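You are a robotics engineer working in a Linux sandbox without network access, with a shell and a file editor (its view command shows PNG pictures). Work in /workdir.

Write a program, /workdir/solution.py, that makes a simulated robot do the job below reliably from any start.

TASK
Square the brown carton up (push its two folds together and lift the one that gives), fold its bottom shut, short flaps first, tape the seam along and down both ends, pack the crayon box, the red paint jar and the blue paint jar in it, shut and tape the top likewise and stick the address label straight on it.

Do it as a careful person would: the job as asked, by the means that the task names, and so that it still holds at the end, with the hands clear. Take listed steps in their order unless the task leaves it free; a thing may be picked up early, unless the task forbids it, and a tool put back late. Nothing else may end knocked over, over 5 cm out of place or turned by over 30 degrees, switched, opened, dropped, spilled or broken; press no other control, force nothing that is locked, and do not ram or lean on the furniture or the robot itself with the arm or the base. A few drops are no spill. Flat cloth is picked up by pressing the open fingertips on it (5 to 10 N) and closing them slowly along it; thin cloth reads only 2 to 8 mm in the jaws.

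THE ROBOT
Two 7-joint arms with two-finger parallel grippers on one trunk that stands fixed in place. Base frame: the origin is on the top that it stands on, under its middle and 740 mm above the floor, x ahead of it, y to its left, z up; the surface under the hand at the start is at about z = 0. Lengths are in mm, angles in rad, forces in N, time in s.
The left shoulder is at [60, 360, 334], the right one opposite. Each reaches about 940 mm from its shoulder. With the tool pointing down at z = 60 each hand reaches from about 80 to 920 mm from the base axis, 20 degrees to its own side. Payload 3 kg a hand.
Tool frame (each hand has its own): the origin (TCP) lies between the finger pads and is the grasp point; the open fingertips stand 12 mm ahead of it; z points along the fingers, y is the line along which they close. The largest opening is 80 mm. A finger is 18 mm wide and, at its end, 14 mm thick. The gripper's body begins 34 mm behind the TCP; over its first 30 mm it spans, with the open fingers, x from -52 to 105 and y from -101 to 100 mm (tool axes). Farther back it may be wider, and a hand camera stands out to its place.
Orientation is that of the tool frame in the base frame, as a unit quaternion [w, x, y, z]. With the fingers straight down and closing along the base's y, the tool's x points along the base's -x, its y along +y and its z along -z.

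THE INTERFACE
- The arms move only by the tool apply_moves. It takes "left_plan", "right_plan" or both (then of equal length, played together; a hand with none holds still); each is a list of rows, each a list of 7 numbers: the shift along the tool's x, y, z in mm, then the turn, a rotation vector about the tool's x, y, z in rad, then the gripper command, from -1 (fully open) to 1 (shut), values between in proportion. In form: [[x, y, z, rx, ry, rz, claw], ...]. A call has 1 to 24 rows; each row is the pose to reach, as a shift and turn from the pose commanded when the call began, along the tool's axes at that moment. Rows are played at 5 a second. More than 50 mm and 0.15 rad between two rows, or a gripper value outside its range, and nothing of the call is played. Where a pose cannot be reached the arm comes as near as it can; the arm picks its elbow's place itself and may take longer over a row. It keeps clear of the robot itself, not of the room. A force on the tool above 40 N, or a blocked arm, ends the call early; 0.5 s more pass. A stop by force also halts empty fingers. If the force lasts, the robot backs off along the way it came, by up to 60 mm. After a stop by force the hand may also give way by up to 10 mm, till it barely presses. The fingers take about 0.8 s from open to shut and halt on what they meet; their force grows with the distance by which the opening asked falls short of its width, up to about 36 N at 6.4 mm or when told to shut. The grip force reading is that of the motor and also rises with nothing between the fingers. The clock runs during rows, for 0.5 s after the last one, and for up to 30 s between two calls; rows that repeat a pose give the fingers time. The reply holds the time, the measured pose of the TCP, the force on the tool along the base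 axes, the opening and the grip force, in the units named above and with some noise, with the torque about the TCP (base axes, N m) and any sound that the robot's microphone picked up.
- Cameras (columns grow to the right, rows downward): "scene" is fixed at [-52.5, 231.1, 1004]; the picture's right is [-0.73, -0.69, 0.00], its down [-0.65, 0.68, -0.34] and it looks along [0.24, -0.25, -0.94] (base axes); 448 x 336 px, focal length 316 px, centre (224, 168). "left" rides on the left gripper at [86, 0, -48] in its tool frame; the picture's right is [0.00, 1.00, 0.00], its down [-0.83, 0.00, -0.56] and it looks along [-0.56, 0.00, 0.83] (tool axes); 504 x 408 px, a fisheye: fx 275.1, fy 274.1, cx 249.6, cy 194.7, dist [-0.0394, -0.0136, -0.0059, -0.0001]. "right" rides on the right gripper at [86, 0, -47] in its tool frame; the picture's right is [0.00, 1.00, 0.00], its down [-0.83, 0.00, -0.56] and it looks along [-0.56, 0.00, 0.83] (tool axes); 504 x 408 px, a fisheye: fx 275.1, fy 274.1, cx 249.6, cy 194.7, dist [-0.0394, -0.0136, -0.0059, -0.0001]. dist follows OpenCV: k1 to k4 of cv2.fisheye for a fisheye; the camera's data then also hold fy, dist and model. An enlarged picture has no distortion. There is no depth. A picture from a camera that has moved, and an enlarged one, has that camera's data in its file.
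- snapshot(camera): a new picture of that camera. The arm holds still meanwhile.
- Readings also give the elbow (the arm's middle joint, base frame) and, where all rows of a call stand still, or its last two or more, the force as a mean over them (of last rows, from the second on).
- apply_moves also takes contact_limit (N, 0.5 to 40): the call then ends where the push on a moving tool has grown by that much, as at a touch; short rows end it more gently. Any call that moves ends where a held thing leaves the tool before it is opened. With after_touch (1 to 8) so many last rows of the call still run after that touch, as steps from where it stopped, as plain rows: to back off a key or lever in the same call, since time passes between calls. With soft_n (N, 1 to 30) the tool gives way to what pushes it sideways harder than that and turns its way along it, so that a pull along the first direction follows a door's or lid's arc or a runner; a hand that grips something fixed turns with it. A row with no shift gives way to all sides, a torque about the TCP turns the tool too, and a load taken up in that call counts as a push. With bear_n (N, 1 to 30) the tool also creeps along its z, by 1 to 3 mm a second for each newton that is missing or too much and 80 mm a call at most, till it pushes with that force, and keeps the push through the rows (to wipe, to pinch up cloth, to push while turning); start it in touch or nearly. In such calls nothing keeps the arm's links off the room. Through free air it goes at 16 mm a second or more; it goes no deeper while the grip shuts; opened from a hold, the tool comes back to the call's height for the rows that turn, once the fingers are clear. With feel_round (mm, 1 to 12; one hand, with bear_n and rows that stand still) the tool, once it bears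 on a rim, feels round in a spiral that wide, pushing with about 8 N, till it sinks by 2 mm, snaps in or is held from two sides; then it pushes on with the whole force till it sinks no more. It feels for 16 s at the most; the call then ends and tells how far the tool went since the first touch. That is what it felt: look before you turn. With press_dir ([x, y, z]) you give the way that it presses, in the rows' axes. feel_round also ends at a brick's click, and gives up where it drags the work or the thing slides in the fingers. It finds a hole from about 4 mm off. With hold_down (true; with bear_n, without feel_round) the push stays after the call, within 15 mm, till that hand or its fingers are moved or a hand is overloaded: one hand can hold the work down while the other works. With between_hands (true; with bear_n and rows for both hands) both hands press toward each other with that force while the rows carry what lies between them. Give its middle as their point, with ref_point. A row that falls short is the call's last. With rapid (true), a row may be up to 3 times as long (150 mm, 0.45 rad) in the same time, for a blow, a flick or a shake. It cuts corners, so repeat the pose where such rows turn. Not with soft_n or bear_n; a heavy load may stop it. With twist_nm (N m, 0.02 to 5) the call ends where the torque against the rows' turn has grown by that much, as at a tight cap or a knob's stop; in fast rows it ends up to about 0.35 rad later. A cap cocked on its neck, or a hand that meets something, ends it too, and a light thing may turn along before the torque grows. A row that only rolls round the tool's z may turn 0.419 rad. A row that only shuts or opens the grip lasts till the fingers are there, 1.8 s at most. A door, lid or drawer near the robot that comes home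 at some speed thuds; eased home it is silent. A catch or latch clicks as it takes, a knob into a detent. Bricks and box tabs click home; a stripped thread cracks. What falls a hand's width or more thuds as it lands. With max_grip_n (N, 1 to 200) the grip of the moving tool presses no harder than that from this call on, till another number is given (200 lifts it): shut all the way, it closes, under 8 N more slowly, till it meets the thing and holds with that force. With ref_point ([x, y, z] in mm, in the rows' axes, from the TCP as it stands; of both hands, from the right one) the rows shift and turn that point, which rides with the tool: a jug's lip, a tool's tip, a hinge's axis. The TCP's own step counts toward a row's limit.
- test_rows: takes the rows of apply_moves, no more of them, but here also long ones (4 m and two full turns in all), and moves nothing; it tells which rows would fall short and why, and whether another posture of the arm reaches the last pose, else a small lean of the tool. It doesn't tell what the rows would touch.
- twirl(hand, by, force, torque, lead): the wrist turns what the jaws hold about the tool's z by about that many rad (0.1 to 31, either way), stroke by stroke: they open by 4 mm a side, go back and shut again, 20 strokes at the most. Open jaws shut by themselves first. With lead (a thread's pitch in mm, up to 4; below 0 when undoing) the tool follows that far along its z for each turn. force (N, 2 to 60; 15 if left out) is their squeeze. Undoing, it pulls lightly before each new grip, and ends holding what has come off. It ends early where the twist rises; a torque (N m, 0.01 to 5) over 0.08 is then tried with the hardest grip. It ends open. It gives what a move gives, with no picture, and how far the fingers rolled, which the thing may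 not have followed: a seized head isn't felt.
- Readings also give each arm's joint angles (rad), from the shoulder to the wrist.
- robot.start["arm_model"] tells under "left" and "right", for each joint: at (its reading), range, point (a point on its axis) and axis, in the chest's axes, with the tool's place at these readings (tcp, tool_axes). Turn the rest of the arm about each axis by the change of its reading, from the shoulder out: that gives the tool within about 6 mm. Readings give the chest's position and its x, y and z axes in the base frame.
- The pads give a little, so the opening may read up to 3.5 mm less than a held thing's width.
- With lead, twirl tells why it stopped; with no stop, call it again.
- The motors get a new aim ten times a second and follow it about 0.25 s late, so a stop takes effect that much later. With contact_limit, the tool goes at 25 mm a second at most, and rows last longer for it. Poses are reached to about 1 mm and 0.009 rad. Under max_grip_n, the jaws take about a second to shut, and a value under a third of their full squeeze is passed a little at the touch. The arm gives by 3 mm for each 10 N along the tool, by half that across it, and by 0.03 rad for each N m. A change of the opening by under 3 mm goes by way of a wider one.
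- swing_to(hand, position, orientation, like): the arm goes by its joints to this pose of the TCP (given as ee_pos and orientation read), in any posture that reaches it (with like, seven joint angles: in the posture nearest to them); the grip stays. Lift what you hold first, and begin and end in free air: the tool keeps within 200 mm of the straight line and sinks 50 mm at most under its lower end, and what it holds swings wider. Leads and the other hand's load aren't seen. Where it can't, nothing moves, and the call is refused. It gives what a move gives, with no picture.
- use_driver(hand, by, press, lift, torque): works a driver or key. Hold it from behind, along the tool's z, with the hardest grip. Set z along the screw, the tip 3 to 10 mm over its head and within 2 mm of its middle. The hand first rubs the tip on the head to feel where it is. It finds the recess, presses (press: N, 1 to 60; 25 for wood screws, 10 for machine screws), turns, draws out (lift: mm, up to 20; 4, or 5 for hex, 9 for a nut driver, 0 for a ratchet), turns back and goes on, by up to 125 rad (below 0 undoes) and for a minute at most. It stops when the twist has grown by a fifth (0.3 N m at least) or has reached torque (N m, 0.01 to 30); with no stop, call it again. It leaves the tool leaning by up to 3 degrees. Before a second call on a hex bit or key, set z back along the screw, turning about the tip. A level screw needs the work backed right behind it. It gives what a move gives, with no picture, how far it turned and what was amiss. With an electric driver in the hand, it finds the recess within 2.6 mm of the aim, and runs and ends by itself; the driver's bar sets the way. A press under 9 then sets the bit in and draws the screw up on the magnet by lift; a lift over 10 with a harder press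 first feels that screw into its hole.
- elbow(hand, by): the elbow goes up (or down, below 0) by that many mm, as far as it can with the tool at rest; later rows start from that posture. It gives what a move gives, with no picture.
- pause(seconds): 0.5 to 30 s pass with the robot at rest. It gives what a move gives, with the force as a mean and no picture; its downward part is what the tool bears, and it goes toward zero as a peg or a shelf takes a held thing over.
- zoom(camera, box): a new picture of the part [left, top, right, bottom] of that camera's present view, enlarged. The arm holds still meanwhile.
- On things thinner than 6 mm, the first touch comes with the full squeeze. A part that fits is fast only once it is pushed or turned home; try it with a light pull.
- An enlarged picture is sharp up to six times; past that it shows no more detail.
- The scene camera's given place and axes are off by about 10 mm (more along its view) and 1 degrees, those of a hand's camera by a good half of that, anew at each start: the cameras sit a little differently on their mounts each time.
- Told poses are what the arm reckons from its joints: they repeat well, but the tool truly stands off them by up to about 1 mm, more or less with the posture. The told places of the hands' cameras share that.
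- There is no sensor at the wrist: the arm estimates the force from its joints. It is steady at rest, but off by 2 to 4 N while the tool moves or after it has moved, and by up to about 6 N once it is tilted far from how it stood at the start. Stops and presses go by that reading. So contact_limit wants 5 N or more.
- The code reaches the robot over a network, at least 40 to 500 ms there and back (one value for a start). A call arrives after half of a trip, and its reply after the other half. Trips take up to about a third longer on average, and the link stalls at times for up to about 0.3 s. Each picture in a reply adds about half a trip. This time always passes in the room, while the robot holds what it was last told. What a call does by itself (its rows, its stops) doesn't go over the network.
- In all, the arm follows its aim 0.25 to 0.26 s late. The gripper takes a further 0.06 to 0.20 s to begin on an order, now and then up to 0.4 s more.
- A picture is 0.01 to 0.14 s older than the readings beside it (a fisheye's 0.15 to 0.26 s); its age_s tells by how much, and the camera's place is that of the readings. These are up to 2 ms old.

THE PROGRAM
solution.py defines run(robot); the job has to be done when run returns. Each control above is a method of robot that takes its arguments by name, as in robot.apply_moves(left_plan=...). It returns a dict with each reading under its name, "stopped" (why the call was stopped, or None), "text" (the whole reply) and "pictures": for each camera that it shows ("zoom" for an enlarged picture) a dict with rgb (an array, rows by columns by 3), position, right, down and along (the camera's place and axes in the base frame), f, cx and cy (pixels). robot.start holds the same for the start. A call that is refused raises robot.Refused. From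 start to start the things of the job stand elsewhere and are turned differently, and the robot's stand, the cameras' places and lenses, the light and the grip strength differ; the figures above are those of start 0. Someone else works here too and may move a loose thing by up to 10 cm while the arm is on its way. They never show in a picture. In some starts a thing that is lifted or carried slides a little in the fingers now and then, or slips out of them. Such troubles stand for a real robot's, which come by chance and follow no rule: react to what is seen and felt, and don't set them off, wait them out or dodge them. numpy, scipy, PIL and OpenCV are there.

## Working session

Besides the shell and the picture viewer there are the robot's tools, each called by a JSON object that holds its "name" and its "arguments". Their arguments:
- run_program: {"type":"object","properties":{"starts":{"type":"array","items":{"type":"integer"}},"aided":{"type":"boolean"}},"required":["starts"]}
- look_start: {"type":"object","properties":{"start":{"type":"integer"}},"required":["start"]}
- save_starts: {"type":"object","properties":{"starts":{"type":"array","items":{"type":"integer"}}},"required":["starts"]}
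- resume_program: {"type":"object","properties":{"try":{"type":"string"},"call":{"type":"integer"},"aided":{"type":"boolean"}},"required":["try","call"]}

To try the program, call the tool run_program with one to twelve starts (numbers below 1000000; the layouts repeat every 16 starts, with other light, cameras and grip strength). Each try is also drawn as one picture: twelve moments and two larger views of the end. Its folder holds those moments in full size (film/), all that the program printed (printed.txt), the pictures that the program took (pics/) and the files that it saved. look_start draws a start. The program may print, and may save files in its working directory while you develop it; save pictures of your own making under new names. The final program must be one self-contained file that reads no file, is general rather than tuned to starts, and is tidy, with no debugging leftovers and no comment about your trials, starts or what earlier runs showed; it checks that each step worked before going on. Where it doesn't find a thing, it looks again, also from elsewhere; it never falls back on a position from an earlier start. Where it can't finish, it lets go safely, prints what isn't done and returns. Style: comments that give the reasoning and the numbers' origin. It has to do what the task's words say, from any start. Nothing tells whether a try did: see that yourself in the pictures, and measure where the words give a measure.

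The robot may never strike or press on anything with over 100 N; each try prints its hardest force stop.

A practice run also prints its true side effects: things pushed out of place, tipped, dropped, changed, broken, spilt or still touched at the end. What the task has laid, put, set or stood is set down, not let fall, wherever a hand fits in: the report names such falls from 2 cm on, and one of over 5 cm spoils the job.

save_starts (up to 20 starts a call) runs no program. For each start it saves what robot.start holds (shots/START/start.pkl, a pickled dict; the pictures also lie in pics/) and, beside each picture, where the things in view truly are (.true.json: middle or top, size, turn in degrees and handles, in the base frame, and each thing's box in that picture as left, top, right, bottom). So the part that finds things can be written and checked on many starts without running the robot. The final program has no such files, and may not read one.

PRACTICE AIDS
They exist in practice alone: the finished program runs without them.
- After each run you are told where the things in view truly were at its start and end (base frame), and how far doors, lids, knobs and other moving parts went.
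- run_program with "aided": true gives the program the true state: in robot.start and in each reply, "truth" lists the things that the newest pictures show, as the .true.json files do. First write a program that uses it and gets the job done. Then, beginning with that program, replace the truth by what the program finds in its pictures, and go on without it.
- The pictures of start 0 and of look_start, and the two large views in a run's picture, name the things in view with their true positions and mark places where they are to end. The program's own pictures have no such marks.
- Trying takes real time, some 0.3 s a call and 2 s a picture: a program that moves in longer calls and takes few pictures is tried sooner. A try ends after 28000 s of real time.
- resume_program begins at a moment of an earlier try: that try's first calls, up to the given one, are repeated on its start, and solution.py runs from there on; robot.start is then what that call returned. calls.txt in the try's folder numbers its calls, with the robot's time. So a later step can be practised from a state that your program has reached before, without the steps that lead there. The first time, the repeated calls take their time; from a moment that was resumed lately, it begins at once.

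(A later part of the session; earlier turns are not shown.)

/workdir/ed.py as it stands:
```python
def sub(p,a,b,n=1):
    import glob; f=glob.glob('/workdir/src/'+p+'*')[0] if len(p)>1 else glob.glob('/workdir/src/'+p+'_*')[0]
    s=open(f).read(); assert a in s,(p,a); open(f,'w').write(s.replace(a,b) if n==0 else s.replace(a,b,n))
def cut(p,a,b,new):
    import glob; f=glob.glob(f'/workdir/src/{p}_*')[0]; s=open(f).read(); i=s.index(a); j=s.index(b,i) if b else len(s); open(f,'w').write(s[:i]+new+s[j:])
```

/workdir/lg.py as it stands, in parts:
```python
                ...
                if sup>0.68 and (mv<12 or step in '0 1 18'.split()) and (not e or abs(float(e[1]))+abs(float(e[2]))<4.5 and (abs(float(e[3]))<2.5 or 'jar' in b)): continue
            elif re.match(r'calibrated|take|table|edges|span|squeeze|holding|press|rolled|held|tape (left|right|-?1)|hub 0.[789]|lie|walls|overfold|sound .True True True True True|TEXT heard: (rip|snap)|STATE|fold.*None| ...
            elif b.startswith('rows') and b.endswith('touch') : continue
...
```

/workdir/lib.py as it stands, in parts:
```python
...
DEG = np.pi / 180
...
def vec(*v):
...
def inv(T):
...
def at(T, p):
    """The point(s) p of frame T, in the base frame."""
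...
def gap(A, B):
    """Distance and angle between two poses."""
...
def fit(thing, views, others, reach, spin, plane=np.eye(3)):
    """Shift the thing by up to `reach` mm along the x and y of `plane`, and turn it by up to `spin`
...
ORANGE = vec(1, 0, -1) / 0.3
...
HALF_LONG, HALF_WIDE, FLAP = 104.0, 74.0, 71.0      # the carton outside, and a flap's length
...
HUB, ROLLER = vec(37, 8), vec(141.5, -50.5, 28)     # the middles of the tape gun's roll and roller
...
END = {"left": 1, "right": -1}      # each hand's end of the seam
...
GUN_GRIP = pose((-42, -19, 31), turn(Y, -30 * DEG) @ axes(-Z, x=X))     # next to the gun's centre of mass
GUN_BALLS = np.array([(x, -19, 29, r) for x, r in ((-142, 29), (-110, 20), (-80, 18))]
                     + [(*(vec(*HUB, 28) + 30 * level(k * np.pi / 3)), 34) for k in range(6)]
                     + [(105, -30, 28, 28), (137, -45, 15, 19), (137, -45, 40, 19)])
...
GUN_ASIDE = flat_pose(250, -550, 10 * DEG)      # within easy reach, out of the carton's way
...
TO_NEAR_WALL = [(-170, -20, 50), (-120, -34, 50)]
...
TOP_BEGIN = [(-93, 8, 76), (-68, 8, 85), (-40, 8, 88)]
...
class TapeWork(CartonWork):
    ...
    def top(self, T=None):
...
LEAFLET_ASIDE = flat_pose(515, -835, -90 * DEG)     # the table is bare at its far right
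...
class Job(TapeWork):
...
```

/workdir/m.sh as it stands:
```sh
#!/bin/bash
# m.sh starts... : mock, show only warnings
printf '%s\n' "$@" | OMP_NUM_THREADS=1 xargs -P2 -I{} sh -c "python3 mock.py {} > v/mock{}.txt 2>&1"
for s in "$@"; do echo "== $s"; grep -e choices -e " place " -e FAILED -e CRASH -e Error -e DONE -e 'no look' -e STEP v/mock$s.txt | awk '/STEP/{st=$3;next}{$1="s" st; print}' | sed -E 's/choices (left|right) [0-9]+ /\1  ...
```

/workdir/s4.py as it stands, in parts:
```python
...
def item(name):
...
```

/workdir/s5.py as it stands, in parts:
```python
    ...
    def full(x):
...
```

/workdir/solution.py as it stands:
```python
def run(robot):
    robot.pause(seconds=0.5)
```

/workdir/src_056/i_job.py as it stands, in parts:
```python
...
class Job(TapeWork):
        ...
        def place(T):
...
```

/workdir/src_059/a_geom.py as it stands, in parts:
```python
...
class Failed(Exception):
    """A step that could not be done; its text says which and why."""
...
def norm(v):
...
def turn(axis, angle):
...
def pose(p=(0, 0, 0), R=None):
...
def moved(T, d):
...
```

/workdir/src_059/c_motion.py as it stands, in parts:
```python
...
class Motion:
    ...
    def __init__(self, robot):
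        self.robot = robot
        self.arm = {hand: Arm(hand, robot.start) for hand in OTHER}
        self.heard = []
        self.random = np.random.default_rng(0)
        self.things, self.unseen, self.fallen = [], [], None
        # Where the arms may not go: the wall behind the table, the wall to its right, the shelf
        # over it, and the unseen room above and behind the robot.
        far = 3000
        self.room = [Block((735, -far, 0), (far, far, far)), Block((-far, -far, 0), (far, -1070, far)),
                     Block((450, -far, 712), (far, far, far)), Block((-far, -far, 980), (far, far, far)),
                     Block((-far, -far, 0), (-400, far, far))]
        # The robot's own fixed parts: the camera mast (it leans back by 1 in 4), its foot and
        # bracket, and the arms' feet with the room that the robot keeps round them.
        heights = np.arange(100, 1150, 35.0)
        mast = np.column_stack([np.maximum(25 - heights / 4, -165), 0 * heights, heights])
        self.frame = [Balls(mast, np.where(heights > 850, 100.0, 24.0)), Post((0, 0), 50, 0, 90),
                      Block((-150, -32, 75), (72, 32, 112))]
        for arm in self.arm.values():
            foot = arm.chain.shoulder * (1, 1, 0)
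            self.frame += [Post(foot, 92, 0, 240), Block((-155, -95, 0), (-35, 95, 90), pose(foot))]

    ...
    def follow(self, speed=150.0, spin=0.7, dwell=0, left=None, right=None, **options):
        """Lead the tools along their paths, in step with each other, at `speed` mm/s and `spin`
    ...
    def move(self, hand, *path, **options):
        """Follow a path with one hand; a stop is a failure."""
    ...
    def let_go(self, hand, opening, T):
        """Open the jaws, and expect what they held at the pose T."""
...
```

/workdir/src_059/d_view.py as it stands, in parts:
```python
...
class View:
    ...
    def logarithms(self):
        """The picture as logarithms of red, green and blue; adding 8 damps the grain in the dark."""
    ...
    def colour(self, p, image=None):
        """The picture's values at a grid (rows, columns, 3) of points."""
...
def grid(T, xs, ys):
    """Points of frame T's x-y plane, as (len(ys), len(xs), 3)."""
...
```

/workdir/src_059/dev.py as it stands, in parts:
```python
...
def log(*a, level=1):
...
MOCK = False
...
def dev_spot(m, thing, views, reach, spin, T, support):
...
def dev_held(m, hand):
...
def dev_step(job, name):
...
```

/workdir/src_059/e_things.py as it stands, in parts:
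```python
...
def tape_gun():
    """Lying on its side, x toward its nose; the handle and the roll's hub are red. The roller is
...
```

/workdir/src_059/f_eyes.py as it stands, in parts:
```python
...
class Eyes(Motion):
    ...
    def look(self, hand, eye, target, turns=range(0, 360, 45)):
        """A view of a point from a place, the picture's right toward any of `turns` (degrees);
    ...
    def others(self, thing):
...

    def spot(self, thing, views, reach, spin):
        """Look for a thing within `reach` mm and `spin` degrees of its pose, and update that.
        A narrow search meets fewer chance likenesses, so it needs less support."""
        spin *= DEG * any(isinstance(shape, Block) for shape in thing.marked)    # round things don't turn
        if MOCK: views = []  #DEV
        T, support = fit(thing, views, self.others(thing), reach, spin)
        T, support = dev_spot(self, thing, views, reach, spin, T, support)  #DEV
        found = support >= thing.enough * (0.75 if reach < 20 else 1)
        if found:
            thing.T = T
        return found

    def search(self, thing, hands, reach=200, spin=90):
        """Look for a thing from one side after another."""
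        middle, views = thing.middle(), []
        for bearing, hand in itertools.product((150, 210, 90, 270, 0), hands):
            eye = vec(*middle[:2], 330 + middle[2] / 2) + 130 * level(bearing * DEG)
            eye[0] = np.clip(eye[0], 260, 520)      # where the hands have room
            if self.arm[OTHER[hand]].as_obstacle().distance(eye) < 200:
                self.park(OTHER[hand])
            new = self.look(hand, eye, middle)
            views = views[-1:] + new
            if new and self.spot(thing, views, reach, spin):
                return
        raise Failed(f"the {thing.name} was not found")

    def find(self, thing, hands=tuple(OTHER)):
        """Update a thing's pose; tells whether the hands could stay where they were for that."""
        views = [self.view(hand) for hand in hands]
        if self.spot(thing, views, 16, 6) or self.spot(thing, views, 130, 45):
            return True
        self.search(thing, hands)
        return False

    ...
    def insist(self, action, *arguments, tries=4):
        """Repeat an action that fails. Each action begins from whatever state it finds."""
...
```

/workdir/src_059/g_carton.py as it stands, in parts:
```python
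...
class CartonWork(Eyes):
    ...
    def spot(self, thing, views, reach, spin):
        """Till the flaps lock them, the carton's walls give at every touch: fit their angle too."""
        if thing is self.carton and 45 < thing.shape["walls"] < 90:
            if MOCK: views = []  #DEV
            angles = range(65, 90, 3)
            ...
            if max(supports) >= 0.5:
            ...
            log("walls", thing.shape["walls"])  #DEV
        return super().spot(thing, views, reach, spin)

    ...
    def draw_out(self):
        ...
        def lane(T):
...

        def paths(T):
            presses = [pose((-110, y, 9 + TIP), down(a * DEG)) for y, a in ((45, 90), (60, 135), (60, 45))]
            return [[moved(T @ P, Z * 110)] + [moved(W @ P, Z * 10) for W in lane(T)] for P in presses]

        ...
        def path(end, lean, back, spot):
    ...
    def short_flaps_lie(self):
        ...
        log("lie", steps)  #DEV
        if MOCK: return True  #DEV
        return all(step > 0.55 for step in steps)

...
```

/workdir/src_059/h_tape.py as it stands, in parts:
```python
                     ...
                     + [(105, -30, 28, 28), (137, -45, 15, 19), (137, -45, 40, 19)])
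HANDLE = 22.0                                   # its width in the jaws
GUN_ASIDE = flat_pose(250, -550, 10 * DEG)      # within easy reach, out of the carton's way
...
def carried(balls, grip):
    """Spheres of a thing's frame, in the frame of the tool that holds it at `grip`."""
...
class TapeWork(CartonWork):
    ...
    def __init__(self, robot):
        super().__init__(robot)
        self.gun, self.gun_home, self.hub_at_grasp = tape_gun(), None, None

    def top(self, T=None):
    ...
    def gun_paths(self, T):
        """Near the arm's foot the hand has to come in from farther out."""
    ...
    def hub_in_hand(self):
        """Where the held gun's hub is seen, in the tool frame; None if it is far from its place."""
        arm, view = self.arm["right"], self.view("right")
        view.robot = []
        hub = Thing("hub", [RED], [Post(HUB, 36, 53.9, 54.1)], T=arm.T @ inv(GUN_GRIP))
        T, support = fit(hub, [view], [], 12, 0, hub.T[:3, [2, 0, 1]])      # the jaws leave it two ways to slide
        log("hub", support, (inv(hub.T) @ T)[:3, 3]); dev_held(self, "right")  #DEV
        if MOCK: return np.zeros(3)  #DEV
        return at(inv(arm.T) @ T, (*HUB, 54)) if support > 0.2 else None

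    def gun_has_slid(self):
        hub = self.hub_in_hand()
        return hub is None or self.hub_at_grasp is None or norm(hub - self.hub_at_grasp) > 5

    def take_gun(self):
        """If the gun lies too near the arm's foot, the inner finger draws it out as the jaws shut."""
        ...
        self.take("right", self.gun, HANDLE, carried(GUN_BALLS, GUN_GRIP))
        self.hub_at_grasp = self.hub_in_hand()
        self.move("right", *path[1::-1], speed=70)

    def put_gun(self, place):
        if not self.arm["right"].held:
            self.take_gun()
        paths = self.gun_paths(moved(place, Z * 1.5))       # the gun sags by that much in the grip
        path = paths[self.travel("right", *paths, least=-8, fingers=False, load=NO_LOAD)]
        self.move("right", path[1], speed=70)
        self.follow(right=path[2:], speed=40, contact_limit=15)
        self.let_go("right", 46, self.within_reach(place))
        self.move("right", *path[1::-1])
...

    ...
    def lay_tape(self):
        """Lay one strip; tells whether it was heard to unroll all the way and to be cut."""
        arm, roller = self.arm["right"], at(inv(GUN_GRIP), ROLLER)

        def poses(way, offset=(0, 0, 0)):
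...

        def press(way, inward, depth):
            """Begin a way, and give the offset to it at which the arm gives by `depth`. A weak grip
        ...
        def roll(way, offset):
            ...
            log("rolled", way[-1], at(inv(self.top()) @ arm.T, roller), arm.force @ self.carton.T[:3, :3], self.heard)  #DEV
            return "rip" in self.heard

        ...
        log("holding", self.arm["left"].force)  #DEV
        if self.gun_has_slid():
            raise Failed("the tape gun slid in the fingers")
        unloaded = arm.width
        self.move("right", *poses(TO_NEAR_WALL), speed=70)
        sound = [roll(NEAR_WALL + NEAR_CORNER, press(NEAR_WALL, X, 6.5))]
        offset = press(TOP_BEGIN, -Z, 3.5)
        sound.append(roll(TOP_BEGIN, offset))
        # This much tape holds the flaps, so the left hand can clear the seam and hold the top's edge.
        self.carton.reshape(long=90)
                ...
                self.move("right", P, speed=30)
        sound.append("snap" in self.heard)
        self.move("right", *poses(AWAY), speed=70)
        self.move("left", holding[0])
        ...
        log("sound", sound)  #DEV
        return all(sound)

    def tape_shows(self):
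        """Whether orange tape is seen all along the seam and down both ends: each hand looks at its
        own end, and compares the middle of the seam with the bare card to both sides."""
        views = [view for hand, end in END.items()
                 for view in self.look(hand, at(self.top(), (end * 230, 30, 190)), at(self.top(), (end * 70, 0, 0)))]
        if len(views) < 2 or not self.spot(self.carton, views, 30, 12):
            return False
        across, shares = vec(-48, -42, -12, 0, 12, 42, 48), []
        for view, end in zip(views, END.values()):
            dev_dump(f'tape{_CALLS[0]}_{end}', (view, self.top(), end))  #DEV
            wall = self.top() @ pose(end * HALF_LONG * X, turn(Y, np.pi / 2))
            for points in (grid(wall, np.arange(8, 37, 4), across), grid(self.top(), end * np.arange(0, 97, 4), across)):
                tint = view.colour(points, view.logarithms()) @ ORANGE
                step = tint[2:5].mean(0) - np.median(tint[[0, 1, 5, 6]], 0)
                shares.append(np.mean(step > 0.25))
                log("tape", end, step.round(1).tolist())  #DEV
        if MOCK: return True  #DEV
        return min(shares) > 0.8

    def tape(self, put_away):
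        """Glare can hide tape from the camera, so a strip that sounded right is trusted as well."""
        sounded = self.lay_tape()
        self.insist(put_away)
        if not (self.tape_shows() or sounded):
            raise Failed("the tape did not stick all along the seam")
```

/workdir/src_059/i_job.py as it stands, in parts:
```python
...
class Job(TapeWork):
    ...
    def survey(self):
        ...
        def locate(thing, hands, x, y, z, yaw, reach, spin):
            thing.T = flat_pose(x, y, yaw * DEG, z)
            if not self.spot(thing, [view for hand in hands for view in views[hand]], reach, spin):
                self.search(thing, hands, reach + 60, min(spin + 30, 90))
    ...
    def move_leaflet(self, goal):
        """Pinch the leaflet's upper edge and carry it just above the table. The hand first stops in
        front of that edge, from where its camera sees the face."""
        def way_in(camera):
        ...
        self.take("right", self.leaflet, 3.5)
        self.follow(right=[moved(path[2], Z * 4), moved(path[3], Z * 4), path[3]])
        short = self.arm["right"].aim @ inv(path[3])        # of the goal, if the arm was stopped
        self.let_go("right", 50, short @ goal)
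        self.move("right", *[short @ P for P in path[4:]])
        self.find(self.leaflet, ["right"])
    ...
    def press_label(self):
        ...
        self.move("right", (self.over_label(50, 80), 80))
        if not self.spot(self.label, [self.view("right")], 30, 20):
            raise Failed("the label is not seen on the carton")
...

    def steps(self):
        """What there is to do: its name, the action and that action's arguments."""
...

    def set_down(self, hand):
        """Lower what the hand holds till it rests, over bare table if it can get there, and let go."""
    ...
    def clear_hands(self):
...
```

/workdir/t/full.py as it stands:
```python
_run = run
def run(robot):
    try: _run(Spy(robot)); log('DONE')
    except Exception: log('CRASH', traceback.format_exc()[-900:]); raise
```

```bash
cd /workdir && cat > /tmp/e.py <<'EOF'
from ed import *
cut('f','    def spot(self, thing, views, reach, spin):','    def search(','''    def match(self, thing, views, reach, spin):
        """The best pose for a thing within `reach` mm and `spin` degrees of its own, and its support."""
        spin *= DEG * (thing.T[2, 2] < 0.9 or any(isinstance(s, Block) for s in thing.marked))  # else it is round
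        if MOCK: views = []  #DEV
        return dev_spot(self, thing, views, reach, spin, *fit(thing, views, self.others(thing), reach, spin))  #DEV
        return fit(thing, views, self.others(thing), reach, spin)

    def spot(self, thing, views, *ranges):
        """Look for a thing in ever wider ranges (reach, spin) till it shows clearly, and update its
        pose. A chance likeness just where the thing was expected is rare, so that counts for more."""
        found = []
        for reach, spin in ranges:
            T, support = self.match(thing, views, reach, spin)
            found.append((support * (4 / 3 if gap(T, thing.T)[0] < 12 else 1), T))
            if found[-1][0] > 0.9:
                break
        support, T = max(found, key=lambda f: f[0])
        if support >= thing.enough:
            thing.T = T
        return support >= thing.enough

''')
sub('f','self.spot(thing, views, reach, spin):','self.spot(thing, views, (reach, spin)):')
sub('f','self.spot(thing, views, 16, 6) or self.spot(thing, views, 130, 45)','self.spot(thing, views, (16, 6), (130, 45))')
sub('g','def spot(self, thing, views, reach, spin)','def match(self, thing, views, reach, spin)')
sub('g','super().spot(thing','super().match(thing')
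sub('h','self.spot(self.carton, views, 30, 12)','self.spot(self.carton, views, (30, 12), (130, 45))')
sub('i','for view in views[hand]], reach, spin)','for view in views[hand]], (reach, spin))')
sub('i','[self.view("right")], 30, 20)','[self.view("right")], (30, 20))')

# the leaflet's lane
sub('i','''        """Pinch the leaflet's upper edge and carry it just above the table. The hand first stops in
        front of that edge, from where its camera sees the face."""''','''        """Pinch the leaflet's upper edge and carry it just above the table, a little nearer to the wall
        so as to pass the carton. The hand first stops in front of that edge, to see the face."""''')
sub('i','''        def paths(T):
            return [[T @ P for P in way_in(c)] + [goal @ P for P in way_in(c)[::-1]] for c in (1, -1)]
''','''        def lane(T, way):
            return [T @ P for P in way] + [moved(T @ way[-1], vec(x, 0, 4)) for x in (0, 20)]

        def paths(T):
            return [lane(T, way_in(camera)) + lane(goal, way_in(camera))[::-1] for camera in (1, -1)]
''')
sub('i','''        self.follow(right=[moved(path[2], Z * 4), moved(path[3], Z * 4), path[3]])
        short = self.arm["right"].aim @ inv(path[3])        # of the goal, if the arm was stopped
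''','''        self.follow(right=path[3:-2])
        short = self.arm["right"].aim @ inv(path[-3])       # of the goal, if the arm was stopped
''')
sub('i','[short @ P for P in path[4:]]','[short @ P for P in path[-2:]]')

# the gun
sub('h','''HANDLE = 22.0 ''','''SLID_BALLS = np.vstack([GUN_BALLS + (x, 0, 0, x / 10) for x in (0, 55, 110)])   # anywhere along the handle
HANDLE = 22.0 ''')
sub('h','''        T, support = fit(hub, [view], [], 12, 0, hub.T[:3, [2, 0, 1]])      # the jaws leave it two ways to slide
        log("hub", support, (inv(hub.T) @ T)[:3, 3]); dev_held(self, "right")  #DEV
        if MOCK: return np.zeros(3)  #DEV
        return at(inv(arm.T) @ T, (*HUB, 54)) if support > 0.2 else None

    def gun_has_slid(self):
        hub = self.hub_in_hand()
        return hub is None or self.hub_at_grasp is None or norm(hub - self.hub_at_grasp) > 5
''','''        for plane in ([0, 1, 2], [2, 0, 1]):        # across the view, then along the jaws
            hub.T, support = fit(hub, [view], [], 10, 0, hub.T[:3, plane])
        log("hub", support, (GUN_GRIP @ inv(arm.T) @ hub.T)[:3, 3]); dev_held(self, "right")  #DEV
        if MOCK: return np.zeros(3)  #DEV
        return (GUN_GRIP @ inv(arm.T) @ hub.T)[:3, 3] if support > 0.25 else np.full(3, np.inf)

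    def gun_slide(self):
        return norm(self.hub_in_hand() - self.hub_at_grasp)
''')
sub('h','''"""Where the held gun's hub is seen, in the tool frame; None if it is far from its place."""''','''"""How far the held gun's hub is seen off its place; infinite if it is nowhere near."""''')
sub('h','''        self.hub_at_grasp = self.hub_in_hand()
''','''        self.hub_at_grasp = self.hub_in_hand()
        if norm(self.hub_at_grasp) > 6:
            self.let_go("right", 46, self.gun.T)
            raise Failed("the tape gun does not sit right in the jaws")
''')
sub('h','''            self.take_gun()
        paths = self.gun_paths(''','''            self.take_gun()
        elif self.gun_slide() > 10:
            self.arm["right"].load = carried(SLID_BALLS, GUN_GRIP)
        paths = self.gun_paths(''')
sub('h','''        self.move("right", path[1], speed=70)
        self.follow(right=path[2:], speed=40, contact_limit=15)
''','''        self.follow(right=path[1:2], speed=70) or self.follow(right=path[2:], speed=40, contact_limit=15)
'''.replace('''        self.follow(right=path[1:2], speed=70) or self.follow(right=path[2:], speed=40, contact_limit=15)
''','''        if not self.follow(right=path[1:2], speed=70):
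            self.follow(right=path[2:], speed=40, contact_limit=15)
'''))
sub('h','''"""Lay one strip; tells whether it was heard to unroll all the way and to be cut."""''','''"""Lay one strip; tells whether it was heard to unroll on the near wall, the top and the far wall."""''')
sub('h','''        def press(way, inward, depth):''','''        def check_grip(slack):
            if self.gun_slide() > slack:
                self.follow(right=[arm.aim @ inv(GUN_GRIP) @ pose(-X * 60) @ GUN_GRIP], speed=50)
                raise Failed("the tape gun slid in the fingers")

        def press(way, inward, depth):''')
sub('h','''            self.heard = []
            self.move("right", *poses(way, offset), speed=40)
''','''            self.heard = []
            self.move("right", *poses(way, offset), speed=40)
            check_grip(12)
''')
sub('h','''        if self.gun_has_slid():
            raise Failed("the tape gun slid in the fingers")
        unloaded = arm.width
        self.move("right", *poses(TO_NEAR_WALL), speed=70)
''','''        unloaded = arm.width
        for P in poses(TO_NEAR_WALL):
            self.move("right", P, speed=70)
            check_grip(5)
''')
sub('h','''        sound.append(roll(TOP_BEGIN, offset))
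''','''        if not roll(TOP_BEGIN, offset):
            raise Failed("the tape did not unroll")
''')
sub('h','''        sound.append("snap" in self.heard)
''','')
sub('h','return all(sound)','return sound')
cut('h','    def tape_shows(self):',None,'''    def tape_shows(self):
        """Whether orange tape is seen on the near wall, all along the top and on the far wall: each
        hand looks at its own end, and compares the middle of the seam with the bare card beside it."""
        views = [view for hand, end in END.items()
                 for view in self.look(hand, at(self.top(), (end * 230, 30, 190)), at(self.top(), (end * 70, 0, 0)))]
        if len(views) < 2 or not self.spot(self.carton, views, (30, 12), (130, 45)):
            return [False] * 3

        def taped(view, T, along):
            tint = view.colour(grid(T, along, vec(-48, -42, -12, 0, 12, 42, 48)), view.logarithms()) @ ORANGE
            log("tape", 1, (tint[2:5].mean(0) - np.median(tint[[0, 1, 5, 6]], 0)).round(1).tolist())  #DEV
            if MOCK: return True  #DEV
            return np.mean(tint[2:5].mean(0) - np.median(tint[[0, 1, 5, 6]], 0) > 0.25) > 0.8

        ends = list(zip(views, END.values()))
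        far, near = (taped(view, self.top() @ pose(end * HALF_LONG * X, turn(Y, np.pi / 2)), np.arange(8, 37, 4))
                     for view, end in ends)
        return [near, all(taped(view, self.top(), end * np.arange(0, 97, 4)) for view, end in ends), far]

    def tape(self):
        """Glare can hide tape from the camera, and a short stretch may unroll without a sound, so
        each stretch has to be either seen or heard."""
        self.tape_heard = self.tape_heard or self.lay_tape()
        self.put_gun(GUN_ASIDE)
        heard, self.tape_heard = self.tape_heard, None
        if not np.logical_or(heard, self.tape_shows()).all():
            raise Failed("the tape did not stick all along the seam")

''')
sub('h','''self.gun, self.gun_home, self.hub_at_grasp = tape_gun(), None, None''','''self.gun, self.gun_home, self.hub_at_grasp = tape_gun(), None, None
        self.tape_heard = None      # of a strip that is laid but not yet looked at''')
sub('h','''            return "rip" in self.heard''','''            if MOCK: return True  #DEV
            return "rip" in self.heard''')

cut('i','    def steps(self):','    def set_down(','''    def stages(self):
        """What there is to do, as steps of a name, an action and its arguments. Within a stage, each
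        step needs the ones before it; the later stages need only the first."""
        return [[("find the things", self.survey),
                 ("move the leaflet aside", self.move_leaflet, LEAFLET_ASIDE),
                 ("square the carton", self.square),
                 ("stand it bottom up", self.stand_bottom_up),
                 ("fold the bottom shut", self.shut_flaps, 156, 3),
                 ("tape the bottom", self.tape),
                 ("turn the carton over", self.turn_over),
                 ("spread the top flaps", self.spread_flaps),
                 *[(f"pack the {item.name}", self.pack, item) for item in self.items],
                 ("fold the top shut", self.shut_flaps, 160, 15),
                 ("bring the carton to the taping place", self.bring_to_taping),
                 ("tape the top", self.tape)],
                [("put the tape gun back", self.return_gun)],
                [("lay the label on", self.place_label),
                 ("press the label on", self.press_label)],
                [("take the carton off the leaflet's place", self.clear_place),
                 ("put the leaflet back", self.return_leaflet)]]

    def steps(self): return [step for stage in self.stages() for step in stage]  #DEV
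    def work(self, steps):
        """Do the steps in turn till one fails for good; gives those that are left undone."""
        for number, (name, *action) in enumerate(steps):
            try:
                dev_step(self, name)  #DEV
                self.insist(*action)
            except Exception as why:    # whatever it is, the hands must still let go safely
                if not isinstance(why, Failed): log("CRASH", traceback.format_exc()[-700:])  #DEV
                print(f"Could not {name}: {why}.")
                self.clear_hands()
                return steps[number:]
        return []

''')
cut('i','def run(robot):',None,'''def run(robot):
    job = Job(robot)
    sealing, *finishing = job.stages()
    undone = job.work(sealing)
    sealed = not undone
    for steps in finishing:
        undone += job.work(steps) if sealed else steps
    job.clear_hands()
    print(f"Not done: {'; '.join(step[0] for step in undone)}." if undone else "The carton is packed, taped and labelled.")
''')
EOF
PYTHONPATH=. python3 /tmp/e.py && python3 build.py t/full.py && sed -i 's/sound .True True True True True/sound .True True True/' lg.py && ./m.sh 11 4
```

```text
== 11
s3 place [457.0 -146.0] 108.5 6;s6 place [443.0 -226.0] 108.0 6;s12 place [457.0 -146.0] 104.0 6;s17 place [310.0 -130.0] 100.0 6;s18 DONE;
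== 4
s3 place [457.0 -146.0] 108.5 6;s6 place [443.0 -226.0] 108.0 6;s12 place [457.0 -146.0] 104.0 6;s17 place [300.0 -130.0] 100.0 6;s18 DONE;
```

```bash
cd /workdir; ls; wc src/*.py; cat build.py
```

```text
a.py
a2.py
build.py
ca.py
cam.py
cb.py
cc.py
cd.py
ce.py
ed.py
ev.py
fa.py
fb.py
ft.py
hb.py
hd.py
last.sh
lb.py
lg.py
lib.py
m.sh
mock.py
mont.py
pics
rs.py
runs
s1.py
s10.py
s11.py
s12.py
s13.py
s14.py
s15.py
s16.py
s17.py
s18.py
s19.py
s2.py
s20.py
s3.py
s4.py
s5.py
s6.py
s7.py
s8.py
s9.py
shots
solution.py
sp.py
src
src_054
src_056
src_059
src_probe
start0
t
tl.py
tp.py
tr.py
v
vw.py
wa.py
wa2.py
ws.py
   231   1030   7534 src/a_geom.py
   118    892   6068 src/b_kin.py
    20     57    919 src/base0.py
   373   2418  19803 src/c_motion.py
   206   1506  11018 src/d_view.py
   128    988   7679 src/dev.py
    93    681   4510 src/e_things.py
   131    806   6700 src/f_eyes.py
   358   2720  20654 src/g_carton.py
   228   1585  12257 src/h_tape.py
   310   1973  16596 src/i_job.py
  2196  14656 113738 total
import sys,glob,re
# build.py test.py  -> dev solution ; build.py final -> tidy solution
parts=[open(f).read() for f in sorted(glob.glob('/workdir/src/[a-z]_*.py'))]
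body=''.join(parts)
if sys.argv[1]=='final':
    body=''.join(l for l in body.splitlines(True) if '#DEV' not in l).rstrip()+'\n'
    open('/workdir/solution.py','w').write(body)
else:
    dev=open('/workdir/src/dev.py').read()
    open('/workdir/lib.py','w').write(body+dev)
    open('/workdir/solution.py','w').write(body+dev+''.join(open(f).read() for f in sys.argv[1:]))
compile(open('/workdir/solution.py').read(),'solution.py','exec')
```

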